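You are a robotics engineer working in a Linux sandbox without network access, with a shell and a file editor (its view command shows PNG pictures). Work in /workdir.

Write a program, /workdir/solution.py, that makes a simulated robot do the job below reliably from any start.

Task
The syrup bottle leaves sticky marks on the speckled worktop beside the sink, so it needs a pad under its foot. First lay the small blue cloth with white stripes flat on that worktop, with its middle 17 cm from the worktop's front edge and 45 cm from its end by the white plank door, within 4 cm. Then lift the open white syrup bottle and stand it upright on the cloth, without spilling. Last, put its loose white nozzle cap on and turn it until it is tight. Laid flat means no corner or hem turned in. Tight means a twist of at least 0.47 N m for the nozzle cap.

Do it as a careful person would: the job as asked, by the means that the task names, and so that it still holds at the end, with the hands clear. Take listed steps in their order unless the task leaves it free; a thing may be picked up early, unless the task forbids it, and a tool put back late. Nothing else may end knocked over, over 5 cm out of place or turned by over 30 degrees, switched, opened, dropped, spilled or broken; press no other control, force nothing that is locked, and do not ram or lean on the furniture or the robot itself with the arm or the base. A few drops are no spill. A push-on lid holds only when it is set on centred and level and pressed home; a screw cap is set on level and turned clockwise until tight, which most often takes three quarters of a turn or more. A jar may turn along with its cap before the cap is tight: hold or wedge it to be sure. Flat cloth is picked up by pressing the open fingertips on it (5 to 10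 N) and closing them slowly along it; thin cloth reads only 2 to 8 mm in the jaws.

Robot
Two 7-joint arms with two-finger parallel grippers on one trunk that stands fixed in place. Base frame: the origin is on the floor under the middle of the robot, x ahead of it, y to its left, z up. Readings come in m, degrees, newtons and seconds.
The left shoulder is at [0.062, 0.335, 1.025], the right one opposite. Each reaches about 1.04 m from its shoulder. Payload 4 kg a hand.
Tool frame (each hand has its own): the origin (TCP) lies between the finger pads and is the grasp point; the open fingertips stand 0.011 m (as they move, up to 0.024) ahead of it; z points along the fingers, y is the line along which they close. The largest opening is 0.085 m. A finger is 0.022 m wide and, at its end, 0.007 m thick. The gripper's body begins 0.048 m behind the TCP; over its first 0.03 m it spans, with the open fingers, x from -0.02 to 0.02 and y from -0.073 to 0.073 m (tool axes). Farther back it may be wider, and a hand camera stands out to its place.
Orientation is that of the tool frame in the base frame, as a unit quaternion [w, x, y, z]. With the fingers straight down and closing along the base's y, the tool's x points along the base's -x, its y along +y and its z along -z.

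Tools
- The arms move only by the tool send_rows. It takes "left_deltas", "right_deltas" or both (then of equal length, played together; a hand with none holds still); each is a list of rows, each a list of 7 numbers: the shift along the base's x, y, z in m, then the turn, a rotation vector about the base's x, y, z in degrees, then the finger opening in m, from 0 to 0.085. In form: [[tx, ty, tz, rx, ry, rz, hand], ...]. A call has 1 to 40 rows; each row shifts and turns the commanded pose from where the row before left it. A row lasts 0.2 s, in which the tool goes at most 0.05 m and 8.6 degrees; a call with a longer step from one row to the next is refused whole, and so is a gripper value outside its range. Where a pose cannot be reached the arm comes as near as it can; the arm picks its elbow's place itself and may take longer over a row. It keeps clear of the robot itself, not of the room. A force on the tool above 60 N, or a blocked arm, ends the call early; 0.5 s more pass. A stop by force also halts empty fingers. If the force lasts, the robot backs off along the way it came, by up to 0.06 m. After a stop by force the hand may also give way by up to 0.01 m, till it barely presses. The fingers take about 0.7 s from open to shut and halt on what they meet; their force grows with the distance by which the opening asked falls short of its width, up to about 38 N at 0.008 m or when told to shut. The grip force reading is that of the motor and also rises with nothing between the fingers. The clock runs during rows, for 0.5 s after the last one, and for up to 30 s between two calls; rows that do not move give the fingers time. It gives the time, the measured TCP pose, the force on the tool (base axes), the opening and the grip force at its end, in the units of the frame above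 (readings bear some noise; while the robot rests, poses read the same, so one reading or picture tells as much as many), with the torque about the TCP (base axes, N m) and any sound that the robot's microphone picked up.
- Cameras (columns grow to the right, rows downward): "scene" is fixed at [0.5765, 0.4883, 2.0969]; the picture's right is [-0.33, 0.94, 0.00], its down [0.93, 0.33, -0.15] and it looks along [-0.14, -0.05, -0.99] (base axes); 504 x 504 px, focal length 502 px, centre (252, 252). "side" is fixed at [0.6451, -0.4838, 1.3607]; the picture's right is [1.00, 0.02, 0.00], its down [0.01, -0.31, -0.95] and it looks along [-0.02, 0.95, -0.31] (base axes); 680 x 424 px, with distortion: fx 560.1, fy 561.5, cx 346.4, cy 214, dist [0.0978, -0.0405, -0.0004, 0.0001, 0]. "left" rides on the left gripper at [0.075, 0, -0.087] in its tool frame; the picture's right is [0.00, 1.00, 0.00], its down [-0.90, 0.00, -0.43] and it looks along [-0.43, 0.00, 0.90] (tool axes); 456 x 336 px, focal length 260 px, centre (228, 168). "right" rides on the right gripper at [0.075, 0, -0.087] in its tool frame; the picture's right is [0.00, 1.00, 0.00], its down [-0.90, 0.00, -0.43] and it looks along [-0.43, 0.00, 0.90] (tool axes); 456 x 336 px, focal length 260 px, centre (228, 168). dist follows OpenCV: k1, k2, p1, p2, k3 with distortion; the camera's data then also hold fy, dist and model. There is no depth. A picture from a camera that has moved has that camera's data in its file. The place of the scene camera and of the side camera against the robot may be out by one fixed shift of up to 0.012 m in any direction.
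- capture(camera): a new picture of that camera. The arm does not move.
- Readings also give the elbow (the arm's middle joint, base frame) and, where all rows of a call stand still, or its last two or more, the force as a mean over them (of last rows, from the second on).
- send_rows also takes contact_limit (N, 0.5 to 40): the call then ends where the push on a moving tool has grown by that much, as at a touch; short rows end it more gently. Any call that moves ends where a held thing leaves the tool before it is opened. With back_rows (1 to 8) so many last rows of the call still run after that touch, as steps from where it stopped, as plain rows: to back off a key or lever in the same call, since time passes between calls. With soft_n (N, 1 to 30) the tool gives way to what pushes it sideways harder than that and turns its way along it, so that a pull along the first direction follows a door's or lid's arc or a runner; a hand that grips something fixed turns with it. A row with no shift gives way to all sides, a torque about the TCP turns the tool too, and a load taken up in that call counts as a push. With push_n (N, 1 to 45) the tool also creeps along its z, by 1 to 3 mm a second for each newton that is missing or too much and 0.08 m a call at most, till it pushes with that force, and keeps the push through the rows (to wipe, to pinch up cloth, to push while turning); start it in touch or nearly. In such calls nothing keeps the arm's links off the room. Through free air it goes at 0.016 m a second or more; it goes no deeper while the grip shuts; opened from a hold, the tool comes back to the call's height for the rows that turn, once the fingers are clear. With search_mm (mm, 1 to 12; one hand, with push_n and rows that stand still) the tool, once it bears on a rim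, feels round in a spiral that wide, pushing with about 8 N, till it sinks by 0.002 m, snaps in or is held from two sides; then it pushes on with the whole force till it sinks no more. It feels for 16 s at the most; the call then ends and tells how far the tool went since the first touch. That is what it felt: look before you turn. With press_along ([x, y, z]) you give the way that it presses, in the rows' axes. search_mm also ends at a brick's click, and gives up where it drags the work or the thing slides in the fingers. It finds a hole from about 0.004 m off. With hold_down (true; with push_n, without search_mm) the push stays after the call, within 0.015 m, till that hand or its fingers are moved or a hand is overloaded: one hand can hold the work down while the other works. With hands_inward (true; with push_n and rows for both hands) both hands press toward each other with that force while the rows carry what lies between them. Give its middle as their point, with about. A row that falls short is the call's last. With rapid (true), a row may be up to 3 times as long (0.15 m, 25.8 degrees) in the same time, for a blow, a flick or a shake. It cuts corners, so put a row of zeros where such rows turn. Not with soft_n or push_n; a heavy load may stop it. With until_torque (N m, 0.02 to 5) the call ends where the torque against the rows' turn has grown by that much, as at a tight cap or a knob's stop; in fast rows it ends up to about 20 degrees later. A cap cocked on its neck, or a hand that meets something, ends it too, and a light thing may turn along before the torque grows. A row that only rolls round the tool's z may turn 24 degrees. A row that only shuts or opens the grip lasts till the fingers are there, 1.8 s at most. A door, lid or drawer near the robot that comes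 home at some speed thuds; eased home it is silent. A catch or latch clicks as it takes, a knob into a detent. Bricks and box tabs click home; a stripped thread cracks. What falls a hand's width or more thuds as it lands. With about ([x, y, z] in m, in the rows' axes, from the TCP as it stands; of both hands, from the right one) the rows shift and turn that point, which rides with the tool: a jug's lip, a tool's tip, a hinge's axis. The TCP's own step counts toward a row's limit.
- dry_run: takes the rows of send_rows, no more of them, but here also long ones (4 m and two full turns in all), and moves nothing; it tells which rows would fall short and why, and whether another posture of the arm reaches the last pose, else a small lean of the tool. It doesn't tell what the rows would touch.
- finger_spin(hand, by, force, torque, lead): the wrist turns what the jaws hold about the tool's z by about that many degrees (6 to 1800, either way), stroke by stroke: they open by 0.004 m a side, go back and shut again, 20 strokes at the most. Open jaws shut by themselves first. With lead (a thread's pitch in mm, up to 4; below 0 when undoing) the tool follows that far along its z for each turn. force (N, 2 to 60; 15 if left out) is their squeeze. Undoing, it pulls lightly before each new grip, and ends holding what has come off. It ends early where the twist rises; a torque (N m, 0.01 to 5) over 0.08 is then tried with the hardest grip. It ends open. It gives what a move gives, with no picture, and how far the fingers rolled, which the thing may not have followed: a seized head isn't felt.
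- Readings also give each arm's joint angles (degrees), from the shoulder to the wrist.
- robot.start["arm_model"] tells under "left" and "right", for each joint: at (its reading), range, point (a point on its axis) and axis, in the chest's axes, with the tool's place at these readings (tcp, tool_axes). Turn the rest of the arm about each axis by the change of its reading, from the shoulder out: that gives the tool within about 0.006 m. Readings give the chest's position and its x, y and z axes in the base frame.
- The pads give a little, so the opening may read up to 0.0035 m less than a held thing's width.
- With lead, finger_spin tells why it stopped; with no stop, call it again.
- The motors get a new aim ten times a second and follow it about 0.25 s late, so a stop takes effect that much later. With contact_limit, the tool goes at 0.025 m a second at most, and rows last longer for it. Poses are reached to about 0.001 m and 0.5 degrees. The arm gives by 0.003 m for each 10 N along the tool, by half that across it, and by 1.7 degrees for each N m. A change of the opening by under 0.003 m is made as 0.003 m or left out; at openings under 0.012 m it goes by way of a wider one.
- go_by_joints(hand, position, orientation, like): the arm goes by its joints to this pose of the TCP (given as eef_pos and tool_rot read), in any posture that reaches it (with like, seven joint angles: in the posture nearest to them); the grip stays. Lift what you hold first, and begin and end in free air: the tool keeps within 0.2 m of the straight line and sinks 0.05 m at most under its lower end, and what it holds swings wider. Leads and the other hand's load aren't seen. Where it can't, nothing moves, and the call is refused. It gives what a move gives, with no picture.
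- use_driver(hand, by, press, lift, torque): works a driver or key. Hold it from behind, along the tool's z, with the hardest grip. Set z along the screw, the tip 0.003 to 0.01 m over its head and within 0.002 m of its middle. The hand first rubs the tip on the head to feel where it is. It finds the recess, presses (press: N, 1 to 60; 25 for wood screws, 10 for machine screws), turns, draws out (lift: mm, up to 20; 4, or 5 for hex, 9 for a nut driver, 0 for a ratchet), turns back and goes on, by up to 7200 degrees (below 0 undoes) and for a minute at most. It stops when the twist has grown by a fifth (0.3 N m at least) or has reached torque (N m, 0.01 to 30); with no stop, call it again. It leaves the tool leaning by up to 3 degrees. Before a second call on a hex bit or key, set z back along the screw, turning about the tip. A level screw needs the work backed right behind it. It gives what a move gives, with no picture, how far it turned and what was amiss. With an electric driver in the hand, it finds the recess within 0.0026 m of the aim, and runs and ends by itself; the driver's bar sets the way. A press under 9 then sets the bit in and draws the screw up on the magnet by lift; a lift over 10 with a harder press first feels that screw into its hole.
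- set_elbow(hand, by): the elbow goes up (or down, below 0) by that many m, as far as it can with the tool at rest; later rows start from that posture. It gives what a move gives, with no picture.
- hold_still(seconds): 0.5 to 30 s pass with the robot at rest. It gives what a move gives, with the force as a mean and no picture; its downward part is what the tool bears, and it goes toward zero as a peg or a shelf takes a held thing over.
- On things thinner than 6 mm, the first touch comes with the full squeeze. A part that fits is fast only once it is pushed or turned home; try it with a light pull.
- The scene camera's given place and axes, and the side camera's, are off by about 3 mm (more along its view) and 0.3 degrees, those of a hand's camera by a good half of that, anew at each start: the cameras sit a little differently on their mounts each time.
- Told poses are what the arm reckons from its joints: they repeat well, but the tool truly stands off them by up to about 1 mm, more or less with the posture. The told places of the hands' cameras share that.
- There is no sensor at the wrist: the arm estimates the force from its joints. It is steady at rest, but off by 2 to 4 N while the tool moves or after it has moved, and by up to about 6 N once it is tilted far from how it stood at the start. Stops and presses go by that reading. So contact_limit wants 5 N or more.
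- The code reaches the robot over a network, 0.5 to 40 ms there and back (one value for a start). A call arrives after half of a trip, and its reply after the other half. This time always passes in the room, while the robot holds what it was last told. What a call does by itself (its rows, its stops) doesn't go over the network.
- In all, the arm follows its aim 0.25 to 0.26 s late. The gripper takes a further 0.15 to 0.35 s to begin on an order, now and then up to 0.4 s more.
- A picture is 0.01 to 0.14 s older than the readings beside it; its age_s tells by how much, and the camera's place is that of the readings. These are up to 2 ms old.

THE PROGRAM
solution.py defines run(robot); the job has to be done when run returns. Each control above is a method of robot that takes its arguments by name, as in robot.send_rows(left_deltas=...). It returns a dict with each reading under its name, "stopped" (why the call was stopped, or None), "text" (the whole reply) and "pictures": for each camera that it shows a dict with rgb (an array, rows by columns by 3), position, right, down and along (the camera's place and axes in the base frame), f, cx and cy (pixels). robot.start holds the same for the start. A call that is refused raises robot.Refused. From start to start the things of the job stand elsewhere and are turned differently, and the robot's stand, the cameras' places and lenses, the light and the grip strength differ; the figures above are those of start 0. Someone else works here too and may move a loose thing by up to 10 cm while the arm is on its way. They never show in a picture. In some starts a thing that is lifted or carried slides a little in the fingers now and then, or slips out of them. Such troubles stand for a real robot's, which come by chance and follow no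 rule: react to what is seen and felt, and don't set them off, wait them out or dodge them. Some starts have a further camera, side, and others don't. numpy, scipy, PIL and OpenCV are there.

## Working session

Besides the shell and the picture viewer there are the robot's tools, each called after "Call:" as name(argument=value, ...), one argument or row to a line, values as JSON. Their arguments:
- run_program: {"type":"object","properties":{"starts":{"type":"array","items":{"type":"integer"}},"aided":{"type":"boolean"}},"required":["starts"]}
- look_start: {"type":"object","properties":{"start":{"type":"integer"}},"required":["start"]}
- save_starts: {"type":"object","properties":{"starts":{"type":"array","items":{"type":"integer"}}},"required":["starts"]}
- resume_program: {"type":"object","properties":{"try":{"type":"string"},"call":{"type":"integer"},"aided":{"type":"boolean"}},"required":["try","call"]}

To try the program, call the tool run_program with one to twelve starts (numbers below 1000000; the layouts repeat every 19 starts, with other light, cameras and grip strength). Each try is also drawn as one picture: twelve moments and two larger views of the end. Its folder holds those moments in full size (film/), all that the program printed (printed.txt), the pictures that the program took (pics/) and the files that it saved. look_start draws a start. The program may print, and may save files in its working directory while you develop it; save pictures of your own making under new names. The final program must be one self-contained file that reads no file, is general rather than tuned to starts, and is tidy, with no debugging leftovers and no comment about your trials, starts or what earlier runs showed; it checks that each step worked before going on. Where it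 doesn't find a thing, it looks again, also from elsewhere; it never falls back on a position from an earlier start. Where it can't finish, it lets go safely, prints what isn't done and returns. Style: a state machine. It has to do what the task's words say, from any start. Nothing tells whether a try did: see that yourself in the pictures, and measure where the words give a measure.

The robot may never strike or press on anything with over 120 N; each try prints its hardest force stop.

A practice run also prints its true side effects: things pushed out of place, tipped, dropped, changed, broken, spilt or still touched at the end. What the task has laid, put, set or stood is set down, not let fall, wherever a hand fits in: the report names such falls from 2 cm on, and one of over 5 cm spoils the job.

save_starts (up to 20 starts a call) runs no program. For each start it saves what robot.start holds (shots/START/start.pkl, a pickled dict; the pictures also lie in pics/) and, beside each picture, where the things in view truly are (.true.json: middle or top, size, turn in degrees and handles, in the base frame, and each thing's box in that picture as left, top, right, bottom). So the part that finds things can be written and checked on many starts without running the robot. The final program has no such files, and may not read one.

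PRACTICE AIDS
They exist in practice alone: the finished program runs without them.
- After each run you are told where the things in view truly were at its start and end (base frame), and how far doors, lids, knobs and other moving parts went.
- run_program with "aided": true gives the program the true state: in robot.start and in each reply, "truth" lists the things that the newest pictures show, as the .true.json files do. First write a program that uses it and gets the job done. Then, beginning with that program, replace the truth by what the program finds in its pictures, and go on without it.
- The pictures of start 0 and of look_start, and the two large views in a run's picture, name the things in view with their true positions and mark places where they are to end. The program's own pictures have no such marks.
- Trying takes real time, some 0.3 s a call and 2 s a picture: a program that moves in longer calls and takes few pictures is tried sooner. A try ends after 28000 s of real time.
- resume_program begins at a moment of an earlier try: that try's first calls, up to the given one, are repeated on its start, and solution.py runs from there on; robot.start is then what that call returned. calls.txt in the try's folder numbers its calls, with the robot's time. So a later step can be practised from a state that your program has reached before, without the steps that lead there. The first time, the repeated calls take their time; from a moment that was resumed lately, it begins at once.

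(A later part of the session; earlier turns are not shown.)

```bash
cd /workdir/dev && head -c 29000 p5_job.py
```

```text
# ---------------------------------------------------------------- the job

class State(Enum):
    MEASURE_WORKTOP = auto()
    FIND_THINGS = auto()
    FEEL_WORKTOP = auto()
    CHOOSE_STEP = auto()
    SLIDE_CLOTH = auto()
    GRIP_BOTTLE = auto()
    CARRY_BOTTLE = auto()
    CHECK_BOTTLE = auto()
    GRIP_CAP = auto()
    SET_CAP_ON = auto()
    HOLD_BOTTLE = auto()
    SEAT_CAP = auto()
    TIGHTEN = auto()
    LET_GO = auto()
    FINAL_CHECK = auto()
    CLEAR_BOTTLE = auto()
    CLEAR_CAP = auto()
    STAND_CAP_UP = auto()
    TURN_TOPPLED_CAP = auto()
    UNDO_CAP = auto()
    RECOVER = auto()
    DONE = auto()


class Load(Enum):
    """What the left hand has closed on."""
    NOTHING = auto()
    BOTTLE = auto()
    UPRIGHT_CAP = auto()
    TOPPLED_CAP = auto()


class Job:
    """The state machine. Each state's method does its step, checks it and returns the next state."""

    MOST_VISITS = 16
    # Where the right hand waits: position, axes and joint angles.
    RIGHT_HAND_PARK = (np.array([0.38, -0.15, 1.2]), attitude(180), [29, 8, 0, 69, 0, 103, 151])
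    CARRYING_HEIGHT = 0.03
    HOLDING_TILT = 80
    # The TCP's height over the foot of the upright cap that it holds.
    CAP_HANG = finger_reach(CAP_WIDTH) + 0.003
    # The hand's tilts before and after it tips a toppled cap upright.
    TIPPING_TILTS = (60, -38)

    def __init__(self, robot):
        rig = Rig(robot)
        self.left, self.right = Arm(rig, "left"), Arm(rig, "right")
        self.scene = Scene(self.left)
        self.load = Load.NOTHING
        self.slide = self.bottle_aside = None
        self.right_way_back = []
        self.rim_touch = self.doubted_place = None
        self.seating_tries = self.cap_turn = 0
        self.height_felt = self.camera_trued = False
        self.cloth_laid = self.bottle_stood = self.cap_tight = False

    def run(self):
        state, visits = State.MEASURE_WORKTOP, Counter()
        try:
            while state is not State.DONE:
                visits[state] += 1
                if visits[state] > self.MOST_VISITS:
                    raise GiveUp(f"{state.name} keeps coming round")
                try:
                    state = getattr(self, state.name.lower())()
                except Setback as setback:
                    print(f"{state.name}: {setback}")
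                    state = State.RECOVER
        except GiveUp as reason:
            print(f"Giving up: {reason}")
            try:
                self.free_hands()
            except (Setback, GiveUp) as trouble:
                print(f"While letting go: {trouble}")
        steps = {"laying the cloth": self.cloth_laid, "standing the bottle on it": self.bottle_stood,
                 "tightening the cap": self.cap_tight}
        missing = [step for step, done in steps.items() if not done]
        print("Not done: " + ", ".join(missing) if missing else "The job is done.")

    @property
    def floor(self):
        return self.scene.floor

    # ---- taking stock

    def measure_worktop(self):
        self.free_right_hand()
        self.scene.measure_worktop()
        return State.FIND_THINGS

    def find_things(self):
        self.scene.locate_bottle()
        if self.scene.bottle.capped:
            return State.HOLD_BOTTLE
        self.cap_turn, self.cap_tight = 0, False
        self.scene.locate_cap()
        return State.CHOOSE_STEP if self.height_felt else State.FEEL_WORKTOP

    def feel_worktop(self):
        """Touch the worktop, since the grips need its height more exactly than the pictures give it."""
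        arm, scene = self.left, self.scene
        poses = ((fingertips_at(place, self.floor, 0, 0, AJAR), arm.outward(place), 0)
                 for place in scene.places_near(scene.goal)
                 if distance(place, scene.cap.middle) > 0.1 and distance(place, scene.bottle.middle) > 0.12)
        contact, heading, _ = first((pose for pose in poses if scene.has_room(*pose)), "free spot on the worktop")
        arm.travel(contact + [0, 0, 0.03], heading, 0, AJAR)
        if not arm.feel_down(contact[2] - 0.02, 0.0) or arm.position[2] > contact[2] + 0.02:
            raise Setback("the fingertips did not meet the worktop")
        height = self.floor + arm.position[2] - contact[2]
        scene.set_worktop(find_worktop(scene.overview, height) or scene.worktop)
        scene.worktop.height, self.height_felt = height, True
        arm.let_go()
        return State.CHOOSE_STEP

    def make_sure(self, shown, thing):
        """Break off where a close view misses a thing, unless a fresh look has since found it in that same place."""
        if not shown and (self.doubted_place is None or distance(thing.middle, self.doubted_place) > 0.004):
            self.doubted_place = thing.middle
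            raise Setback(f"the {type(thing).__name__.lower()} is no longer where it was")

    def check_cloth(self):
        scene = self.scene
        scene.locate_cloth()
        self.cloth_laid = scene.cloth.flat and scene.cloth_is_in_place()
        self.bottle_stood = scene.bottle_is_on_cloth()

    def choose_step(self):
        """Go on with the first step that is still open, or with what is in its way."""
        scene = self.scene
        self.bottle_aside = None
        self.check_cloth()
        if scene.cap.lying is not None:
            return State.STAND_CAP_UP
        if not scene.cloth_is_in_place():
            return self.choose_slide()
        if not self.cloth_laid:
            raise GiveUp("the cloth does not lie flat")
        if self.bottle_stood:
            return State.CHECK_BOTTLE
        return State.CLEAR_CAP if scene.cap_is_in_the_way(scene.cap.middle) else State.GRIP_BOTTLE

    def choose_slide(self):
        scene, in_the_way = self.scene, State.CLEAR_BOTTLE
        for self.slide in scene.slides():
            ground = swept(cloth_points(scene.cloth), self.slide.shift)
            if gap_to_place(ground, scene.cap.middle) > CAP_RADIUS + CLEARANCE:
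                return State.SLIDE_CLOTH
            in_the_way = State.CLEAR_CAP
        return in_the_way

    # ---- the cloth

    def slide_cloth(self):
        """Draw the cloth along the worktop under two fingertips, which keeps it flat."""
        arm, scene = self.left, self.scene
        touch, shift, heading, tilt = self.slide
        contact = fingertips_at(touch, self.floor + CLOTH_THICKNESS, heading, tilt, AJAR)
        for height in (0.09, 0.02):
            arm.travel(contact + [0, 0, height], heading, tilt, AJAR)
            self.make_sure(shows_cloth(arm.look(), scene.cloth, self.floor), scene.cloth)
        if not arm.feel_down(contact[2], 0.008) or arm.position[2] > contact[2] + 0.008:
            raise Setback("the fingertips did not meet the cloth")
        press = {"push_n": 4, "press_along": [0, 0, -1]}
        arm.stay(3, **press)
        count = min(int(np.linalg.norm(shift) / 0.009) + 1, Arm.ROWS_A_CALL)
        stopped = arm.send([[*(shift / count), 0, 0, 0, 0, AJAR]] * count, **press)
        arm.rise(contact[2] + 0.03, step=0.01)
        if stopped:
            raise Setback(f"the slide was stopped: {stopped}")
        scene.cloth = scene.cloth._replace(middle=scene.cloth.middle + shift)
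        arm.let_go()
        return State.CHOOSE_STEP

    # ---- the bottle

    def neck_grip(self, xy, heading, tilt):
        """Where the TCP stands when the fingertips hold the neck just above the shoulder."""
        return fingertips_at(xy, self.floor + BOTTLE_HEIGHT - NECK_LENGTH - 0.0035, heading, tilt, 2 * NECK_RADIUS)

    def bottle_turn(self):
        """The turn that points the bottle's long axis at the right shoulder once it is on the cloth."""
        if self.bottle_aside is not None:
            return 0.0
        return wrapped(self.right.outward(self.scene.cloth.middle) - self.scene.bottle.yaw, 180)

    def neck_poses(self):
        arm, scene = self.left, self.scene
        outward, turn = arm.outward(scene.bottle.middle), self.bottle_turn()
        for tilt in (30, 40, 50):
            for heading in (outward - turn / 2, outward - turn / 4, outward, outward + 30):
                grip = self.neck_grip(scene.bottle.middle, heading, tilt)
                if (arm.reaches(grip + [0, 0, 0.05], heading, tilt)
                        and scene.worktop.gap_to_walls(hand_points(grip, heading, tilt)) > 0):
                    yield grip, heading, tilt

    def grip_bottle(self):
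        arm, scene = self.left, self.scene
        expected = scene.bottle.middle
        scene.locate_bottle()
        if distance(scene.bottle.middle, expected) > 0.02:
            return State.CHOOSE_STEP
        grip, heading, tilt = first(self.neck_poses(), "way to the bottle's neck")
        arm.travel(grip + [0, 0, 0.05], heading, tilt, AJAR)
        for position in (grip + [0, 0, 0.02], grip):
            self.make_sure(shows_mouth(arm.look(), scene.bottle, self.floor), scene.bottle)
            arm.move(position, heading, tilt, step=0.008)
        if not arm.close_on(2 * NECK_RADIUS - 0.0005):
            raise Setback("the fingers did not close on the neck")
        self.load = Load.BOTTLE
        return State.CARRY_BOTTLE

    def carry_bottle(self):
        """Lift the bottle, carry it upright and low, and stand it down."""
        arm, scene = self.left, self.scene
        target = scene.cloth.middle if self.bottle_aside is None else self.bottle_aside
        heading, tilt, _ = arm.angles
        turn, lift = self.bottle_turn(), [0, 0, self.CARRYING_HEIGHT]
        self.bottle_stood = False
        arm.move(arm.position + lift, step=0.01, gently=True)
        arm.move(self.neck_grip(target, heading + turn, tilt) + lift, heading + turn, tilt, step=0.018, gently=True)
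        scene.bottle = Bottle(target, scene.bottle.yaw + turn)
        self.stand_bottle()
        return State.CHECK_BOTTLE if self.bottle_aside is None else State.FIND_THINGS

    def stand_bottle(self):
        arm = self.left
        arm.feel_down(self.neck_grip(arm.position, 0, arm.angles[1])[2] + CLOTH_THICKNESS, 0.008)
        self.load = Load.NOTHING
        arm.let_go()

    def holding_heading(self):
        """The way the bottle's long axis points, away from the right shoulder."""
        outward = self.right.outward(self.scene.bottle.middle)
        return outward + wrapped(self.scene.bottle.yaw - outward, 180)

    def check_bottle(self):
        scene = self.scene
        scene.locate_bottle()
        self.check_cloth()
        if not (self.cloth_laid and self.bottle_stood):
            return State.CHOOSE_STEP
        if abs(self.holding_heading() - self.right.outward(scene.bottle.middle)) > 15:
            return State.GRIP_BOTTLE
        if not self.camera_trued:
            scene.true_camera()
            self.camera_trued = True
        return State.GRIP_CAP

    # ---- the cap

    def close_on_cap(self, grip, heading, tilt, load):
        arm = self.left
        arm.travel(grip + [0, 0, 0.06], heading, tilt, AJAR)
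        for position in (grip + [0, 0, 0.02], grip):
            self.make_sure(shows_cap(arm.look(), self.scene.cap, self.floor), self.scene.cap)
            arm.move(position, heading, tilt, step=0.005, contact_limit=3 * Arm.TOUCH)
        if not arm.close_on(CAP_WIDTH):
            raise Setback("the fingers did not close on the cap")
        self.load = load

    def take_upright_cap(self):
        """Grip the standing cap by its skirt from straight above; tells whether there was room for that."""
        arm, scene = self.left, self.scene
        scene.locate_cap()
        if scene.cap.lying is not None:
            raise Setback("the cap has toppled")
        grip = at(scene.cap.middle, self.floor + self.CAP_HANG)
        headings = (arm.outward(grip) + turn for turn in (0, -30, 30, -60, 60, -90, 90, -120, 120))
        poses = ((grip, heading, arm.tilt_to_reach(grip, heading, 0)) for heading in headings)
        _, heading, tilt = next((pose for pose in poses if scene.has_room(*pose)), (None, None, None))
        if heading is None:
            return False
        if scene.has_room(*scene.pose_to_look_down(grip, 0.19, heading)):
            view = scene.look_down(grip, 0.19, heading).hide(scene.bottle, self.floor)
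            cap = fit_standing_cap(view, scene.cap.middle, self.floor, 0.008)
            self.make_sure(cap is not None, scene.cap)
            scene.cap = cap or scene.cap
        self.close_on_cap(at(scene.cap.middle, grip[2]), heading, tilt, Load.UPRIGHT_CAP)
        return True

    def put_cap_down(self, position, heading, tilt):
        arm = self.left
        arm.travel(position + [0, 0, 0.03], heading, tilt)
        arm.feel_down(position[2], 0.008)
        self.scene.cap, self.load = Cap(position[:2]), Load.NOTHING
        arm.let_go()

    def put_cap_aside(self):
        arm, scene = self.left, self.scene
        poses = ((at(place, self.floor + self.CAP_HANG), arm.outward(place), arm.angles[1])
                 for place in scene.places_for_cap())
        self.put_cap_down(*first((pose for pose in poses if scene.has_room(*pose)), "free place for the cap"))

    def grip_cap(self):
        if not self.take_upright_cap():
            return State.CLEAR_BOTTLE
        if abs(self.left.angles[1]) > 3:
            self.put_cap_aside()
            return State.FIND_THINGS
        self.seating_tries = 0
        return State.SET_CAP_ON

    def rim_height(self):
        """The TCP's height when the held cap stands on the rim of the neck."""
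        return self.floor + CLOTH_THICKNESS + BOTTLE_HEIGHT + self.CAP_HANG

    def set_cap_on(self):
        """Lower the cap level onto the neck, till it is over it or rests on its rim."""
        arm, scene = self.left, self.scene
        heading = arm.outward(scene.bottle.middle) - 20
        scene.cap_may_be_on = True
        scene.locate_bottle(heading)
        self.bottle_stood = scene.bottle_is_on_cloth()
        if not self.bottle_stood:
            raise Setback("the bottle has left the cloth")
        above = at(scene.bottle.middle, self.rim_height() + 0.025)
        arm.travel(above, heading)
        arm.settle(above, heading)
        if not arm.feel_down(self.rim_height(), 2 * SEATING_DEPTH) or not arm.grips(CAP_WIDTH):
            raise Setback("the cap did not meet the neck")
        sunk = self.rim_height() - arm.position[2]
        if sunk < -0.007:
            raise Setback("the cap has slid too far down in the fingers")
        # A cap that has slid up in the fingers meets the rim late, so only a deep touch counts as seated.
        self.rim_touch = arm.position[2] if sunk < 0.8 * SEATING_DEPTH else None
        return State.SEAT_CAP if self.right_way_back else State.HOLD_BOTTLE

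    def hold_bottle(self):
        """Take the bottle by its flat sides with the right hand, coming along its long axis."""
        arm, heading = self.right, self.holding_heading()
        axes = attitude(heading, self.HOLDING_TILT)
        grip = at(self.scene.bottle.middle, self.floor + 0.06) - 0.008 * axes[:, 2]
        before = grip - 0.09 * axes[:, 2]
        clear = before + [0, 0, 0.07]
        # Elbow up and the wrist bent back, with all joints well inside their ranges.
        arm.move_by_joints(clear, axes, [arm.outward(grip), 45, 0, 95, 0, -40, 0])
        self.right_way_back = [before, clear]
        arm.move(before, heading, self.HOLDING_TILT, step=0.02)
        arm.move(grip, heading, self.HOLDING_TILT, step=0.012)
        if not arm.close_on(2 * BOTTLE_HALF_AXES[1] - 0.003):
            raise Setback("the right hand did not close on the bottle")
        return State.SEAT_CAP if self.load is Load.UPRIGHT_CAP else State.TIGHTEN

    def seat_cap(self):
        """Where the cap rests on the rim, feel round with it till it sinks over the neck."""
        arm = self.left

        def on_rim():
            return self.rim_touch is not None and self.rim_touch - arm.position[2] < 0.7 * SEATING_DEPTH

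        if on_rim():
            arm.feel_down(self.rim_touch, 2 * SEATING_DEPTH)
        if on_rim():
            arm.stay(5, push_n=6, search_mm=5)
        if not arm.grips(CAP_WIDTH):
            raise Setback("the cap has slipped out")
        if on_rim():
            self.seating_tries += 1
            if self.seating_tries > 1:
                raise Setback("the cap does not go over the neck")
            return State.SET_CAP_ON
        self.scene.bottle = self.scene.bottle._replace(middle=arm.position[:2], capped=True)
        return State.TIGHTEN

    def grip_seated_cap(self):
        arm, scene = self.left, self.scene
        scene.expect_cap_on()
        self.load = Load.NOTHING
        arm.set_opening(CAP_WIDTH + 0.012)
        sunk = SEATING_DEPTH + min(self.cap_turn / 360, 1) * THREAD_PITCH_MM / 1000
        arm.travel(at(scene.bottle.middle, self.rim_height() - sunk), arm.outward(scene.bottle.middle) - 20)
        if not arm.close_on(CAP_WIDTH):
            raise Setback("the fingers did not close on the cap")

    def feel_twist(self):
        """Turn the cap on in small steps; returns the highest twist that both hands felt."""
        arm = self.left
        if not arm.close_on(CAP_WIDTH):
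            raise Setback("the fingers lost the cap")
        arm.stay(3)
        at_rest, highest = arm.twist - self.right.twist, 0.0
        for _ in range(12):
            arm.send([[0, 0, 0, 0, 0, -1.5, SHUT]] + 2 * [[0, 0, 0, 0, 0, 0, SHUT]])
            highest = max(highest, (arm.twist - self.right.twist - at_rest) / 2)
            if highest > 1.35 * TIGHT_TWIST:
                break
        return highest

    def tighten(self):
        self.grip_seated_cap()
        self.left.stay(3, push_n=5)
        self.cap_turn += self.left.spin(720, force=20, torque=1.3 * TIGHT_TWIST, lead=THREAD_PITCH_MM)
        twist = self.feel_twist()
        turns_freely = twist < TIGHT_TWIST / 2
        missed_thread = turns_freely and self.cap_turn > 700
        cocked = not turns_freely and self.cap_turn < 150
        if missed_thread or cocked:
            return State.UNDO_CAP
        self.cap_tight = twist > 1.1 * TIGHT_TWIST
        return State.LET_GO if self.cap_tight else State.TIGHTEN

    # ---- the end

    def free_right_hand(self):
        if self.right_way_back:
            self.right.set_opening(WIDE_OPEN)
        while self.right_way_back:
            self.right.move(self.right_way_back[0], step=0.015)
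            self.right_way_back.pop(0)
        if distance(self.right.position, self.RIGHT_HAND_PARK[0]) > 0.05:
            self.right.move_by_joints(*self.RIGHT_HAND_PARK)

    def let_go(self):
        self.left.let_go()
        self.free_right_hand()
        return State.FINAL_CHECK

    def final_check(self):
        self.scene.locate_bottle()
        if not self.scene.bottle.capped:
            return State.FIND_THINGS
        self.check_cloth()
        return State.DONE

    # ---- putting things right

    def clear_bottle(self):
        self.bottle_aside = first(self.scene.places_for_bottle(), "free place for the bottle")
        return State.GRIP_BOTTLE

    def clear_cap(self):
        if not self.take_upright_cap():
            return State.CLEAR_BOTTLE
        self.put_cap_aside()
        return State.FIND_THINGS

    def skirt_grip(self, xy, heading, tilt):
        """The pose in which the pads, near their tips, hold the skirt of a toppled cap."""
        skirt = at(xy, self.floor + TOPPLED_SKIRT_HEIGHT + CLOTH_THICKNESS)
        return skirt - 0.009 * attitude(heading, tilt)[:, 2], heading, tilt

    def can_tip_up(self, xy, lying):
        pose = self.skirt_grip(xy, lying, self.TIPPING_TILTS[0])
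        return abs(wrapped(lying - self.left.outward(xy), 360)) < 45 and self.scene.has_room(*pose)

    def stand_cap_up(self):
        """Take the toppled cap aslant from its nozzle's side, and tip the hand back till the cap stands."""
        arm, scene = self.left, self.scene
        if not self.can_tip_up(*scene.cap):
            return State.TURN_TOPPLED_CAP
        before, after = self.TIPPING_TILTS
        poses = (self.skirt_grip(place, arm.outward(place) + turn, after)
                 for place in scene.places_for_cap() for turn in (0, -45, -90))
        standing = first((pose for pose in poses if scene.has_room(pose[0] + [0, 0, 0.03], *pose[1:])
                          and scene.has_room(*pose)), "room to stand the cap up")
        self.close_on_cap(*self.skirt_grip(*scene.cap, before), Load.TOPPLED_CAP)
        arm.rise()
        arm.move(arm.position, arm.angles[0], 20)
        self.put_cap_down(*standing)
        return State.FIND_THINGS

    def turn_toppled_cap(self):
        """Lay the toppled cap down where it can be tipped up, its nozzle towards the shoulder."""
        arm, scene = self.left, self.scene
        middle, lying = scene.cap
        flips = sorted((0, 180), key=lambda flip: abs(wrapped(lying + flip - arm.outward(middle), 360)))
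        for flip, tilt in ((flip, tilt) for tilt in (0, 15, 30) for flip in flips):
            if scene.has_room(*self.skirt_grip(middle, lying + flip, tilt)):
                break
        else:
            return State.CLEAR_BOTTLE
        ways = ((place, arm.outward(place) + turn) for place in scene.places_for_cap() for turn in (-30, 30))
        poses = (self.skirt_grip(place, way + flip, tilt) for place, way in ways
                 if all(self.can_tip_up(place + slack * unit(way), way) for slack in (-0.02, 0.02)))
        laid = first((pose for pose in poses if scene.has_room(*pose)), "room to turn the cap")
        self.close_on_cap(*self.skirt_grip(middle, lying + flip, tilt), Load.TOPPLED_CAP)
        self.put_cap_down(*laid)
        return State.FIND_THINGS

    def undo_cap(self):
        """Take off a cap that has not found its thread, so that it can be set on afresh."""
        arm = self.left
        arm.spin(-min(self.cap_turn, 360) - 90, force=40, lead=-THREAD_PITCH_MM)
        self.cap_turn = 0
        if not arm.grips(CAP_WIDTH):
            self.grip_seated_cap()
        arm.move(arm.position + [0, 0, 2 * SEATING_DEPTH], step=0.004, contact_limit=3 * Arm.TOUCH)
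        self.load = Load.UPRIGHT_CAP
        self.scene.bottle = self.scene.bottle._replace(capped=False)
        return State.RECOVER

    def free_hands(self):
        """Stand down what the left hand holds, and take both hands clear."""
        arm = self.left
        if self.load is Load.BOTTLE and arm.opening > NECK_RADIUS:
            self.stand_bottle()
        elif self.load in (Load.UPRIGHT_CAP, Load.TOPPLED_CAP) and arm.opening > CAP_RADIUS:
            arm.rise()
            self.free_right_hand()
            self.put_cap_aside()
        elif arm.opening < WIDE_OPEN - 0.005:
            arm.let_go()
        self.load = Load.NOTHING
        self.free_right_hand()

    def recover(self):
        self.free_hands()
        return State.FIND_THINGS if self.scene.worktop else State.MEASURE_WORKTOP


def run(robot):
    Job(robot).run()
```

```bash
cd /workdir/dev && cat build.sh hook.py brief.sh tint.py logs.py t9.py; ls; ls ../runs | tail -40
```

```text
#!/bin/bash
cd /workdir/dev
cat p1_head.py p2_vision.py p3_arm.py p4_plan.py p5_job.py > core.py
if [ "$1" = final ]; then cp core.py ../solution.py; else cat core.py hook.py $@ > ../solution.py; fi
python3 -m py_compile ../solution.py && rm -rf ../__pycache__


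# ======== development hook
import builtins, pickle, time, traceback
_LOG = open('log.txt', 'w')
_DATA = []
_J = {}
def print(*a, **k):
    t = _J['job'].left.rig.reading['time_s'] if 'job' in _J else 0
    builtins.print(f'[{t:6.1f}]', *a, **k, file=_LOG, flush=True)
np.set_printoptions(precision=4, suppress=True, linewidth=200)
def _truth(rep):
    for x in rep.get('truth') or []:
        if x['name'] in ('dish cloth', 'syrup bottle', 'nozzle cap', 'left counter worktop'):
            _J.setdefault('truth', {})[x['name']] = x
def _look(self):
    rep = self.rig.robot.capture(camera=self.side); _truth(rep)
    pic = rep['pictures'][self.side]
    _DATA.append(dict(tag=_J.get('state'), cam=self.side, pic=pic, truth=dict(_J.get('truth', {})), err=self.mount_error.copy(),
                      state={k: v for k, v in self.rig.reading.items() if k not in ('pictures', 'truth', 'text', 'arm_model')}))
    tr = _J.get('truth')
    if tr: print('   look', len(_DATA) - 1, {k.split()[-1]: (v['centre'], v.get('yaw'), v.get('tilt')) for k, v in tr.items() if 'centre' in v})
    return View(pic, self.position, self.axes, self.opening, self.mount_error)
Arm.look = _look
_call = Rig.call
def _logcall(self, control, **kw):
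    rep = _call(self, control, **kw)
    ex = [k[:110] for k in rep['text'].split('\n') if not k.startswith(('left_', 'right_', 'chest', 'time', 'left joints allow', 'right joints allow')) and 'changed by as much' not in k]
    if ex: print('   !', control, ex)
    return rep
Rig.call = _logcall
_fd = Arm.feel_down
def _feel(self, expected, beyond):
    r = _fd(self, expected, beyond); print('   touch', r, round((self.position[2] - expected) * 1000, 1)); return r
Arm.feel_down = _feel
_ft = Job.feel_twist
def _twist(self):
    seq = []; snd = self.left.send
    def s2(*a, **k):
        r = snd(*a, **k); seq.append((round(self.left.twist, 2), round(self.right.twist, 2))); return r
    self.left.send = s2
    try: r = _ft(self)
    finally: del self.left.send
    print('   look twists', seq[2:], 'grip', self.left._read('grasp_force'), self.right._read('grasp_force'))
    print('   twist', round(r, 2), 'in', len(seq) - 3); return r
Job.feel_twist = _twist
def _short(x):
    return None if x is None else [np.round(v, 4).tolist() if isinstance(v, np.ndarray) else (round(v) if isinstance(v, float) else v) for v in x]
def _wrap(name):
    f = getattr(Job, name)
    def g(self):
        _J['state'] = name; s = self.scene
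        print(name.upper(), '| look#', len(_DATA), 'cloth', _short(s.cloth), 'bottle', _short(s.bottle), 'cap', _short(s.cap), 'floor', s.worktop and round(s.floor, 4), 'w', self.left.opening)
        return f(self)
    setattr(Job, name, g)
for _s in State:
    if _s is not State.DONE: _wrap(_s.name.lower())
def run(robot):
    _truth(robot.start)
    job = _J['job'] = Job(robot)
    try: job.run(); print('goal', job.scene.worktop and job.scene.goal, 'err', job.left.mount_error)
    except Exception: print(traceback.format_exc()); raise
    finally: pickle.dump(_DATA, open('log.pkl', 'wb'))
#!/bin/bash
for d in /workdir/runs/$1; do echo "== $(basename $d)"; grep -v '   look ' $d/log.txt | sed 's/ | look#.*//; s/\[ *[0-9.]*\] *//; s/the commanded pose.*//; s/stopped in row//; s/the left tool went since the first touch/went/; s/stopped: the twist at the wrist rose to the torque asked for/rose/; s/MEASURE_WORKTOP/MEAS/;s/FIND_THINGS/FIND/;s/FEEL_WORKTOP/FEEL/;s/CHOOSE_STEP/CH/;s/_BOTTLE/_B/;s/touch True/t/;s/! finger_spin//;s/! send_rows//;s/fingers rolled: //;s/strokes: //' | tr -d "'" | cut -c1-${2:-130} | tr '\n' ';'; echo; done
from vis import *
import sys
def tint(e):
    v=mk2(e); c=T(e,CL); g=Grid(c,0.055,0.001)
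    rgb=np.asarray(e['pic']['rgb'],np.float32); P=v.sample(rgb,g.xy,0.911).reshape(-1,3); cl=v.sample(v.clear,g.xy,0.911).ravel()>0.99
    lg=np.log(P+8); m=cl&(lg[:,2]-lg[:,1]>0.25)&(P[:,2]>50)
    if m.sum()<200: return None
    return round(float(np.median(lg[m,0]-lg[m,1])),2)
if __name__=='__main__':
    for k,l in load(sys.argv[1]).items():
        if len(l)<12: continue
        a=[e for e in l if e['tag'] in('check_bottle',)] or l[8:9]
        fin=[e for e in l if e['cam']=='left'][-1]
        print(k,tint(a[-1]),fin['tag'],tint(fin),'grip',max(e['state']['left_grasp_force'] for e in l),max(e['state']['right_grasp_force'] for e in l))
import pickle,glob,numpy as np,cv2
def load(pat='0*'):
    out={}
    for f in sorted(glob.glob(f'/workdir/runs/{pat}/log.pkl')):
        out[f.split('/')[-2]]=pickle.load(open(f,'rb'))
    return out
def sheet(ims,cols,out='/tmp/m.png',scale=1.0):
    ims=[cv2.resize(i,None,fx=scale,fy=scale,interpolation=cv2.INTER_AREA if scale<1 else cv2.INTER_CUBIC) for i in ims]
    ims=[i if i.ndim==3 else np.dstack([i]*3) for i in ims]
    h=max(i.shape[0] for i in ims); w=max(i.shape[1] for i in ims)
    M=np.zeros((h*((len(ims)+cols-1)//cols),w*cols,3),np.uint8)
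    for k,i in enumerate(ims): M[(k//cols)*h:(k//cols)*h+i.shape[0],(k%cols)*w:(k%cols)*w+i.shape[1]]=np.clip(i,0,255)
    cv2.imwrite(out,M[:,:,::-1])
from vis import *
L=load('0*')
ims=[]
for k,l in L.items():
    for i,e in enumerate(l):
        s=e['state']
        if e['cam']!='left' or CA not in e['truth']: continue
        c=np.array(e['truth'][CA]['centre'])
        w,x,y,z=s['left_tool_rot']; M=Rotation.from_quat([x,y,z,w]).as_matrix()
        loc=M.T@(c-np.array(s['left_eef_pos']))
        if abs(s['left_gripper_width']-0.034)<0.003 and np.linalg.norm(loc)<0.04:
            print(k,i,e['tag'],mm(loc),e['truth'][CA].get('tilt'),s['left_gripper_width'])
            if k.startswith('016'): ims.append(e['pic']['rgb'])
sheet(ims,2,scale=1.5)
bench.py
brief.sh
build.sh
core.py
e1.py
e2.py
e3.py
e4.py
e5.py
e6.py
e7.py
exp_twist.py
hook.py
lib0.py
lib1.py
logs.py
mont.py
moved.py
old
p1_head.py
p2_vision.py
p3_arm.py
p4_plan.py
p5_job.py
quiet.py
t1.py
t10.py
t11.py
t12.py
t13.py
t14.py
t15.py
t16.py
t17.py
t18.py
t2.py
t3.py
t4.py
t5.py
t6.py
t7.py
t8.py
t9.py
tint.py
vis.py
x_capslip.py
x_drop.py
x_spill.py
x_spill2.py
x_spill3.py
x_spill4.py
x_spill5.py
x_spill6.py
x_spill7.py
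011_start109
011_start110
011_start111
012_start107
013_start20
014_start108
015_start100
015_start102
015_start104
015_start106
015_start109
015_start110
016_start104
016_start107
016_start108
017_start104
017_start108
017_start112
017_start113
017_start114
017_start115
017_start116
017_start117
017_start118
017_start119
019_start108
019_start114
019_start119
019_start123
019_start126
019_start127
019_start130
019_start135
020_start114
021_start114
022_start114
023_start114
024_start114
025_start114
026_start114
```

```bash
cd /workdir/dev && ./brief.sh '019_start114' 200 | head -120; cat x_spill*.py | head -120
```

```text
== 019_start114
MEAS;FIND;FEEL;t 19.3;CH;SLIDE_CLOTH;t 0.4;CH;GRIP_B;CARRY_B;t 4.6;CHECK_B;GRIP_CAP;SET_CAP_ON; [heard: thud,  9 (left hand): the held thing left the tool; ;SET_CAP_ON: the left hand did not get through:  9 (left hand): the held thing left the tool; ;RECOVER;t -2.2;FIND;CH;STAND_CAP_UP;TURN_TOPPLED_CAP;t 0.3;FIND;CH;STAND_CAP_UP;TURN_TOPPLED_CAP;t 2.2;FIND;CH;STAND_CAP_UP;t -2.2;FIND;CH;CHECK_B;GRIP_CAP;SET_CAP_ON;t -4.4;HOLD_B;SEAT_CAP;t -0.2; [went: [0.0038, -0.0021, 0.0]];SET_CAP_ON;t -4.2;SEAT_CAP;t 0.0; [went: [0.0032, -0.0059, 0.0004]];SEAT_CAP: the cap does not go over the neck;RECOVER;t 9.0;FIND;CH;Giving up: the cloth is not to be seen;Not done: tightening the cap;goal [0.547 0.471] err [-0.0015  0.001   0.    ];
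import numpy as np, cv2
def run(robot):
    f=open('log.txt','w')
    def tint(tag):
        r=robot.capture(camera='scene'); p=r['pictures']['scene']
        P=np.array([[0.545+dx,0.47+dy,0.911] for dx in np.arange(-.06,.06,.003) for dy in np.arange(-.06,.06,.003)])-np.array(p['position'])
        z=P@p['along']; u=(p['cx']+p['f']*(P@p['right'])/z).astype(int); v=(p['cy']+p['f']*(P@p['down'])/z).astype(int)
        c=np.asarray(p['rgb'],float)[v,u]; lg=np.log(c+8); m=(lg[:,2]-lg[:,1]>0.2)
        r2=robot.capture(camera='left'); im=np.log(np.asarray(r2['pictures']['left']['rgb'],float)+8).reshape(-1,3); m2=(im[:,2]-im[:,1]>0.25)&(im[:,2]>4)
        r3=robot.capture(camera='right'); im3=np.log(np.asarray(r3['pictures']['right']['rgb'],float)+8).reshape(-1,3); m3=(im3[:,2]-im3[:,1]>0.25)&(im3[:,2]>4)
        print(tag,'scene',m.sum(),np.median(lg[m,0]-lg[m,1]) if m.any() else None,'left',m2.sum(),np.median(im[m2,0]-im[m2,1]) if m2.any() else None,'right',m3.sum(),np.median(im3[m3,0]-im3[m3,1]) if m3.any() else None,file=f,flush=True)
    tint('start')
    r=robot.hold_still(seconds=30); print(r['right_gripper_width'],r['right_grasp_force'],r['right_force'],r['left_force'],file=f); tint('held 30')
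    r=robot.hold_still(seconds=30); tint('held 60')
    r=robot.send_rows(left_deltas=[[0]*7]*5,push_n=6); print(r['text'][-300:],file=f); r=robot.hold_still(seconds=15); tint('pushed')
    r=robot.send_rows(left_deltas=[[0]*7]*5,push_n=6,search_mm=5); print(r['text'],file=f); tint('searched')
import numpy as np, cv2
def run(robot):
    f=open('log.txt','w')
    def tint(tag):
        r=robot.capture(camera='scene'); p=r['pictures']['scene']
        P=np.array([[0.545+dx,0.47+dy,0.911] for dx in np.arange(-.06,.06,.003) for dy in np.arange(-.06,.06,.003)])-np.array(p['position'])
        z=P@p['along']; u=(p['cx']+p['f']*(P@p['right'])/z).astype(int); v=(p['cy']+p['f']*(P@p['down'])/z).astype(int)
        c=np.asarray(p['rgb'],float)[v,u]; lg=np.log(c+8); m=(lg[:,2]-lg[:,1]>0.2)
        r2=robot.capture(camera='left'); im=np.log(np.asarray(r2['pictures']['left']['rgb'],float)+8).reshape(-1,3); m2=(im[:,2]-im[:,1]>0.25)&(im[:,2]>4)
        r3=robot.capture(camera='right'); im3=np.log(np.asarray(r3['pictures']['right']['rgb'],float)+8).reshape(-1,3); m3=(im3[:,2]-im3[:,1]>0.25)&(im3[:,2]>4)
        print(tag,'scene',m.sum(),np.median(lg[m,0]-lg[m,1]) if m.any() else None,'left',m2.sum(),np.median(im[m2,0]-im[m2,1]) if m2.any() else None,'right',m3.sum(),np.median(im3[m3,0]-im3[m3,1]) if m3.any() else None,file=f,flush=True)
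    tint('start')
    print(robot.start['left_force'],robot.start['right_force'],file=f)
    for k in range(4):
        r=robot.send_rows(left_deltas=[[0,0,0.012,0,0,0,0]]); print(r['left_force'],r['right_force'],r['right_gripper_width'],r['stopped'],file=f); tint('up')
    for k in range(4):
        r=robot.hold_still(seconds=6); tint('open 6 s')
import numpy as np, cv2
def run(robot):
    f=open('log.txt','w')
    def tint(tag):
        p=robot.start['pictures'].get('scene') if 0 else robot.capture(camera='scene')['pictures']['scene']
        P=np.array([[0.545+dx,0.47+dy,0.911] for dx in np.arange(-.06,.06,.003) for dy in np.arange(-.06,.06,.003)])-np.array(p['position'])
        z=P@p['along']; u=(p['cx']+p['f']*(P@p['right'])/z).astype(int); v=(p['cy']+p['f']*(P@p['down'])/z).astype(int)
        c=np.asarray(p['rgb'],float)[v,u]; lg=np.log(c+8); m=(lg[:,2]-lg[:,1]>0.2)
        r2=robot.capture(camera='left'); im=np.log(np.asarray(r2['pictures']['left']['rgb'],float)+8).reshape(-1,3); m2=(im[:,2]-im[:,1]>0.25)&(im[:,2]>4)
        r3=robot.capture(camera='right'); im3=np.log(np.asarray(r3['pictures']['right']['rgb'],float)+8).reshape(-1,3); m3=(im3[:,2]-im3[:,1]>0.25)&(im3[:,2]>4)
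        print(tag,'scene',m.sum(),np.median(lg[m,0]-lg[m,1]) if m.any() else None,'left',m2.sum(),np.median(im[m2,0]-im[m2,1]) if m2.any() else None,'right',m3.sum(),np.median(im3[m3,0]-im3[m3,1]) if m3.any() else None,file=f,flush=True)
    tint('start')
    for a in (60,150,240,330):
      for d in (0.003,0.006):
        u=d*np.array([np.cos(np.radians(a)),np.sin(np.radians(a))])
        r=robot.send_rows(left_deltas=[[u[0]/4,u[1]/4,0,0,0,0,0]]*4); r=robot.hold_still(seconds=5)
        print(a,d,r['left_force'],r['right_force'],r['right_gripper_width'],r['right_grasp_force'],file=f)
        r=robot.send_rows(left_deltas=[[-u[0]/4,-u[1]/4,0,0,0,0,0]]*4); r=robot.hold_still(seconds=4); tint('  ')
import numpy as np, cv2
def run(robot):
    f=open('log.txt','w')
    def tint(tag):
        r=robot.capture(camera='scene'); p=r['pictures']['scene']
        P=np.array([[0.545+dx,0.47+dy,0.911] for dx in np.arange(-.06,.06,.003) for dy in np.arange(-.06,.06,.003)])-np.array(p['position'])
        z=P@p['along']; u=(p['cx']+p['f']*(P@p['right'])/z).astype(int); v=(p['cy']+p['f']*(P@p['down'])/z).astype(int)
        c=np.asarray(p['rgb'],float)[v,u]; lg=np.log(c+8); m=(lg[:,2]-lg[:,1]>0.2)
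        r2=robot.capture(camera='left'); im=np.log(np.asarray(r2['pictures']['left']['rgb'],float)+8).reshape(-1,3); m2=(im[:,2]-im[:,1]>0.25)&(im[:,2]>4)
        r3=robot.capture(camera='right'); im3=np.log(np.asarray(r3['pictures']['right']['rgb'],float)+8).reshape(-1,3); m3=(im3[:,2]-im3[:,1]>0.25)&(im3[:,2]>4)
        print(tag,'scene',m.sum(),np.median(lg[m,0]-lg[m,1]) if m.any() else None,'left',m2.sum(),np.median(im[m2,0]-im[m2,1]) if m2.any() else None,'right',m3.sum(),np.median(im3[m3,0]-im3[m3,1]) if m3.any() else None,file=f,flush=True)
    tint('start')
    r=robot.hold_still(seconds=10); tint('waited')
    for w in (0.07,0.062,0.058,0.055,0.052,0.049,0.046,0.043,0.04,0.0):
        r=robot.send_rows(right_deltas=[[0,0,0,0,0,0,w]]*2); r=robot.hold_still(seconds=6)
        print(w,r['left_force'],r['right_force'],r['right_gripper_width'],r['right_grasp_force'],file=f); tint('  ')
import numpy as np, cv2
def run(robot):
    f=open('log.txt','w')
    def tint(tag):
        r=robot.capture(camera='scene'); p=r['pictures']['scene']
        P=np.array([[0.545+dx,0.47+dy,0.911] for dx in np.arange(-.06,.06,.003) for dy in np.arange(-.06,.06,.003)])-np.array(p['position'])
        z=P@p['along']; u=(p['cx']+p['f']*(P@p['right'])/z).astype(int); v=(p['cy']+p['f']*(P@p['down'])/z).astype(int)
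        c=np.asarray(p['rgb'],float)[v,u]; lg=np.log(c+8); m=(lg[:,2]-lg[:,1]>0.2)
        r2=robot.capture(camera='left'); im=np.log(np.asarray(r2['pictures']['left']['rgb'],float)+8).reshape(-1,3); m2=(im[:,2]-im[:,1]>0.25)&(im[:,2]>4)
        r3=robot.capture(camera='right'); im3=np.log(np.asarray(r3['pictures']['right']['rgb'],float)+8).reshape(-1,3); m3=(im3[:,2]-im3[:,1]>0.25)&(im3[:,2]>4)
        print(tag,'scene',m.sum(),np.median(lg[m,0]-lg[m,1]) if m.any() else None,'left',m2.sum(),np.median(im[m2,0]-im[m2,1]) if m2.any() else None,'right',m3.sum(),np.median(im3[m3,0]-im3[m3,1]) if m3.any() else None,file=f,flush=True)
    tint('start')
    r=robot.hold_still(seconds=30); tint('waited')
    for k in range(8):
        r=robot.send_rows(right_deltas=[[0,0,0,0,0,0,0.05+g] for g in (0.016,0.012,0.008,0.004,0.0)]); w=r['right_gripper_width']
        r=robot.send_rows(right_deltas=[[0]*7]); r=robot.hold_still(seconds=8)
        print(w,r['left_force'],r['right_force'],r['right_gripper_width'],r['right_grasp_force'],file=f); tint('  closed')
        if k>=4:
            r=robot.send_rows(left_deltas=[[0,0,-0.002,0,0,0,0]]*3,contact_limit=5); r=robot.hold_still(seconds=8); print(r['left_force'],file=f); tint('  pressed')
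            r=robot.send_rows(left_deltas=[[0,0,0.001,0,0,0,0]])
        r=robot.send_rows(right_deltas=[[0,0,0,0,0,0,0.085]])
import numpy as np, cv2
def run(robot):
    f=open('log.txt','w')
    def tint(tag):
        r=robot.capture(camera='scene'); p=r['pictures']['scene']
        P=np.array([[0.545+dx,0.47+dy,0.911] for dx in np.arange(-.06,.06,.003) for dy in np.arange(-.06,.06,.003)])-np.array(p['position'])
        z=P@p['along']; u=(p['cx']+p['f']*(P@p['right'])/z).astype(int); v=(p['cy']+p['f']*(P@p['down'])/z).astype(int)
        c=np.asarray(p['rgb'],float)[v,u]; lg=np.log(c+8); m=(lg[:,2]-lg[:,1]>0.2)
        r2=robot.capture(camera='left'); im=np.log(np.asarray(r2['pictures']['left']['rgb'],float)+8).reshape(-1,3); m2=(im[:,2]-im[:,1]>0.25)&(im[:,2]>4)
        r3=robot.capture(camera='right'); im3=np.log(np.asarray(r3['pictures']['right']['rgb'],float)+8).reshape(-1,3); m3=(im3[:,2]-im3[:,1]>0.25)&(im3[:,2]>4)
        print(tag,'scene',m.sum(),np.median(lg[m,0]-lg[m,1]) if m.any() else None,'left',m2.sum(),np.median(im[m2,0]-im[m2,1]) if m2.any() else None,'right',m3.sum(),np.median(im3[m3,0]-im3[m3,1]) if m3.any() else None,file=f,flush=True)
    tint('start')
    r=robot.hold_still(seconds=20); tint('waited'); print(r['left_eef_pos'],file=f)
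    for k in range(12):
        r=robot.send_rows(left_deltas=[[0,0,-0.004,0,0,0,0]],contact_limit=5); st=r['stopped']; r=robot.hold_still(seconds=10)
        print(r['left_eef_pos'],r['left_force'],st,file=f); tint('  ')
        if st: break
    for k in range(3): r=robot.hold_still(seconds=20); tint('waited')
import numpy as np, cv2
def run(robot):
    f=open('log.txt','w')
    def tint(tag):
        r=robot.capture(camera='scene'); p=r['pictures']['scene']
        P=np.array([[0.545+dx,0.47+dy,0.911] for dx in np.arange(-.06,.06,.003) for dy in np.arange(-.06,.06,.003)])-np.array(p['position'])
        z=P@p['along']; u=(p['cx']+p['f']*(P@p['right'])/z).astype(int); v=(p['cy']+p['f']*(P@p['down'])/z).astype(int)
        c=np.asarray(p['rgb'],float)[v,u]; lg=np.log(c+8); m=(lg[:,2]-lg[:,1]>0.2)
        r2=robot.capture(camera='left'); im=np.log(np.asarray(r2['pictures']['left']['rgb'],float)+8).reshape(-1,3); m2=(im[:,2]-im[:,1]>0.25)&(im[:,2]>4)
        r3=robot.capture(camera='right'); im3=np.log(np.asarray(r3['pictures']['right']['rgb'],float)+8).reshape(-1,3); m3=(im3[:,2]-im3[:,1]>0.25)&(im3[:,2]>4)
        print(tag,'scene',m.sum(),np.median(lg[m,0]-lg[m,1]) if m.any() else None,'left',m2.sum(),np.median(im[m2,0]-im[m2,1]) if m2.any() else None,'right',m3.sum(),np.median(im3[m3,0]-im3[m3,1]) if m3.any() else None,file=f,flush=True)
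    tint('start'); r=robot.start; print(r['left_eef_pos'],r['left_force'],r['stopped'],file=f)
    for k in range(4): r=robot.hold_still(seconds=10); tint('waited'); print(r['left_eef_pos'],r['left_force'],file=f)
```

```bash
cd /workdir/dev && cat vis.py && python3 t9.py 2>&1 | awk '{print}' | cut -c1-110 | head -120
```

```text
exec(open('/workdir/dev/p1_head.py').read()+open('/workdir/dev/p2_vision.py').read())
from logs import *
np.set_printoptions(precision=1,suppress=True,linewidth=170)
def mk(e):
    s=e['state']; h=e['cam']; w,x,y,z=s[h+'_tool_rot']
    return View(e['pic'],np.array(s[h+'_eef_pos']),Rotation.from_quat([x,y,z,w]).as_matrix(),s[h+'_gripper_width'],np.zeros(3))
def get(log,tag): return [e for e in log if e['tag']==tag]
def T(e,k): return np.array(e['truth'][k]['centre'][:2])
CL,BO,CA='dish cloth','syrup bottle','nozzle cap'
def mm(v): return None if v is None else (np.array(v)*1000).round(1).tolist()
def truetop(log):
    t=log[0]['truth']['left counter worktop']['top']; return Worktop(np.array([t[0]-0.298,t[1]+0.348]),0,0.91)
def mk2(e):
    s=e['state']; h=e['cam']; w,x,y,z=s[h+'_tool_rot']; M=Rotation.from_quat([x,y,z,w]).as_matrix()
    return View(e['pic'],np.array(s[h+'_eef_pos']),M,s[h+'_gripper_width'],e.get('err',np.zeros(3)))
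def marked(e,v,p,z):
    im=np.asarray(e['pic']['rgb']).copy()
    if p is not None: cv2.circle(im,tuple(int(a) for a in v.project(at(p,z))),4,(0,255,0),1)
    return im
007_start1 17 cap_grip [0.4, 0.6, -3.8] 0 0.0343
007_start1 18 cap_lift [0.2, 0.5, -4.2] 0 0.0343
007_start1 19 cap_up [-0.2, 0.1, -3.8] 0 0.0343
007_start1 20 neck_free [0.8, -0.0, -3.6] 0 0.0343
007_start1 22 neck [0.9, 0.1, -3.9] 0 0.0343
007_start1 23 above [-0.2, 0.1, -4.4] 0 0.0343
007_start1 24 seated [0.3, 0.2, -4.2] 0 0.0343
007_start2 17 cap_grip [0.2, -0.6, -3.5] 0 0.0343
007_start2 18 cap_lift [-0.1, -0.1, -3.7] 0 0.0343
007_start2 19 cap_up [-0.4, 0.3, -3.8] 0 0.0343
007_start2 20 neck_free [0.1, -0.2, -4.0] 0 0.0343
007_start2 22 neck [-0.1, 0.2, -3.9] 0 0.0343
007_start2 23 above [-0.2, -0.1, -3.3] 0 0.0343
007_start2 24 seated [0.4, -0.3, -3.8] 1 0.0343
007_start3 17 cap_grip [0.1, 0.0, -3.2] 0 0.0344
007_start3 18 cap_lift [0.7, -0.4, -3.6] 0 0.0344
007_start3 19 cap_up [0.3, -0.4, -3.6] 0 0.0344
007_start3 20 neck_free [0.2, 0.1, -3.6] 0 0.034
007_start3 22 neck [0.3, 0.1, -2.8] 0 0.034
007_start3 23 above [0.3, -0.7, -3.2] 0 0.034
007_start3 24 seated [0.1, -0.6, -3.4] 0 0.034
007_start4 17 cap_grip [0.4, -0.3, -3.4] 0 0.0343
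007_start4 18 cap_lift [0.1, -0.7, -3.7] 0 0.0343
007_start4 19 cap_up [0.4, -0.8, -3.7] 0 0.0343
007_start4 20 neck_free [-0.3, -0.3, -3.6] 0 0.0343
007_start4 22 neck [-0.3, -0.3, -3.5] 0 0.0343
007_start4 23 above [-0.3, -0.4, -3.7] 0 0.0343
007_start4 24 seated [-0.4, -0.2, -3.5] 0 0.0343
007_start5 17 cap_grip [-1.4, 0.4, -3.2] 0 0.0343
007_start5 18 cap_lift [-0.8, -0.1, -3.1] 0 0.0343
007_start5 19 cap_up [-1.2, -0.1, -2.8] 0 0.0343
007_start5 20 neck_free [-1.0, -0.1, -3.0] 0 0.0343
007_start5 22 neck [-1.1, -0.2, -3.0] 0 0.0343
007_start5 23 above [-1.6, 0.6, -3.6] 0 0.0343
007_start5 24 seated [-1.4, 0.8, -3.3] 0 0.0343
007_start6 17 cap_grip [0.9, -0.1, -4.0] 0 0.0344
007_start6 18 cap_lift [0.4, -0.3, -3.5] 0 0.0344
007_start6 19 cap_up [1.0, -0.5, -3.9] 0 0.0344
007_start6 20 neck_free [1.6, 0.2, -4.0] 0 0.0344
007_start6 22 neck [1.6, 0.2, -4.0] 0 0.0344
007_start6 23 above [1.1, 0.9, -3.7] 0 0.0344
007_start6 24 seated [1.5, 0.2, -4.4] 0 0.0344
008_start10 18 cap_grip [0.8, 0.1, -2.5] 0 0.0345
008_start10 19 cap_lift [0.7, -0.2, -2.2] 0 0.0345
008_start10 20 cap_up [0.7, 0.6, -2.6] 0 0.034
008_start10 21 neck_free [0.6, 0.2, -2.4] 0 0.034
008_start10 23 neck [1.1, -0.4, -2.7] 0 0.034
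008_start10 24 above [1.3, -0.0, -2.5] 1 0.034
008_start10 25 seated [0.6, 0.5, -2.5] 1 0.034
008_start11 18 cap_grip [-0.7, 0.3, -2.7] 0 0.034
008_start11 19 cap_lift [-0.4, 0.5, -3.4] 0 0.034
008_start11 20 cap_up [-0.6, 0.5, -2.9] 0 0.034
008_start11 21 neck_free [-0.3, 0.5, -3.8] 0 0.034
008_start11 23 neck [-0.9, -0.4, -3.9] 0 0.034
008_start11 24 above [-0.7, 0.0, -4.1] 0 0.034
008_start11 25 seated [-1.0, 0.6, -4.4] 0 0.034
008_start12 18 cap_grip [-0.1, 0.1, -2.9] 0 0.0345
008_start12 19 cap_lift [0.1, 0.4, -3.2] 0 0.0345
008_start12 20 cap_up [0.3, -0.1, -3.3] 0 0.0345
008_start12 21 neck_free [0.3, -0.1, -3.4] 0 0.0345
008_start12 23 neck [0.3, -0.3, -3.2] 0 0.0345
008_start12 24 above [-0.4, 0.0, -3.1] 0 0.0345
008_start12 25 seated [0.1, -0.1, -3.4] 0 0.0345
008_start13 18 cap_grip [-0.6, -0.2, -3.8] 0 0.0343
008_start13 19 cap_lift [-0.1, 0.2, -4.0] 0 0.0343
008_start13 20 cap_up [-0.4, 0.0, -3.7] 0 0.0343
008_start13 21 neck_free [-0.3, 0.4, -3.4] 0 0.0343
008_start13 23 neck [-0.1, 0.5, -3.4] 0 0.0343
008_start13 24 above [-0.8, 0.2, -4.4] 0 0.0343
008_start13 25 seated [-0.8, -0.2, -4.0] 0 0.0343
008_start14 18 cap_grip [0.7, -0.0, -2.8] 0 0.0343
008_start14 19 cap_lift [0.5, -0.5, -2.8] 0 0.0343
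008_start14 20 cap_up [0.2, 0.2, -2.4] 0 0.0343
008_start14 21 neck_free [0.8, -0.4, -2.9] 0 0.0343
008_start14 23 neck [1.0, -0.3, -3.0] 0 0.0343
008_start14 24 above [0.6, -0.4, -2.7] 0 0.0343
008_start14 25 seated [0.3, -0.2, -2.9] 0 0.0343
008_start15 18 cap_grip [-0.2, 0.2, -3.4] 0 0.0344
008_start15 19 cap_lift [-0.3, 0.4, -3.7] 0 0.0344
008_start15 20 cap_up [0.1, -0.4, -3.3] 0 0.0344
008_start15 21 neck_free [-0.1, -0.1, -3.0] 0 0.0344
008_start15 23 neck [0.1, -0.0, -3.1] 0 0.0344
008_start15 24 above [-0.3, 0.6, -3.2] 0 0.0344
008_start15 25 seated [0.4, -0.0, -3.4] 0 0.0344
008_start16 18 cap_grip [0.6, 0.2, -3.6] 0 0.0343
008_start16 19 cap_lift [0.6, 0.1, -3.3] 0 0.0343
008_start16 20 cap_up [0.7, -0.2, -3.2] 0 0.0343
008_start16 21 neck_free [0.5, 0.2, -3.2] 0 0.0343
008_start16 23 neck [0.7, -0.4, -3.3] 0 0.0343
008_start16 24 above [1.0, 0.1, -3.8] 0 0.0343
008_start16 25 seated [0.4, -0.1, -3.4] 1 0.0343
008_start17 18 cap_grip [0.2, -0.0, -3.6] 0 0.0345
008_start17 19 cap_lift [-0.6, -0.0, -3.5] 0 0.0345
008_start17 20 cap_up [0.2, 0.1, -3.8] 0 0.0345
008_start17 21 neck_free [0.1, -0.2, -3.5] 0 0.0345
008_start17 23 neck [0.1, -0.0, -3.2] 0 0.0345
008_start17 24 above [-0.2, 0.6, -3.6] 0 0.0345
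008_start17 25 seated [-0.4, 0.2, -3.4] 0 0.0345
008_start18 18 cap_grip [0.9, -0.3, -2.9] 0 0.0345
008_start18 19 cap_lift [1.0, 0.2, -3.2] 0 0.0345
008_start18 20 cap_up [0.8, -0.1, -4.5] 0 0.0339
008_start18 21 neck_free [0.4, -0.8, -4.8] 0 0.0339
008_start18 23 neck [0.6, -0.2, -4.8] 0 0.0339
008_start18 24 above [0.0, -0.3, -4.2] 0 0.0339
008_start18 25 seated [0.4, -0.5, -4.9] 0 0.0339
008_start7 18 cap_grip [0.1, -0.2, -3.0] 0 0.0345
008_start7 19 cap_lift [-0.0, 0.1, -3.5] 0 0.0345
008_start7 20 cap_up [0.4, 0.0, -3.4] 0 0.0345
008_start7 21 neck_free [0.2, -0.8, -3.2] 1 0.0345
008_start7 23 neck [0.3, -0.3, -3.0] 1 0.0345
008_start7 24 above [-0.2, -0.1, -2.8] 0 0.0345
008_start7 25 seated [0.3, 0.2, -3.2] 0 0.0345
008_start8 18 cap_grip [0.8, 0.9, -3.6] 0 0.0346
008_start8 19 cap_lift [0.1, 1.3, -3.1] 0 0.0346
008_start8 20 cap_up [0.8, 0.6, -3.0] 0 0.0346
008_start8 21 neck_free [1.0, 0.8, -3.9] 0 0.0346
008_start8 23 neck [1.0, 0.7, -4.0] 0 0.0346
008_start8 24 above [1.2, 1.4, -3.3] 0 0.0346
008_start8 25 seated [0.7, 1.6, -3.7] 0 0.0346
008_start9 18 cap_grip [0.5, 1.1, -3.1] 0 0.0343
```

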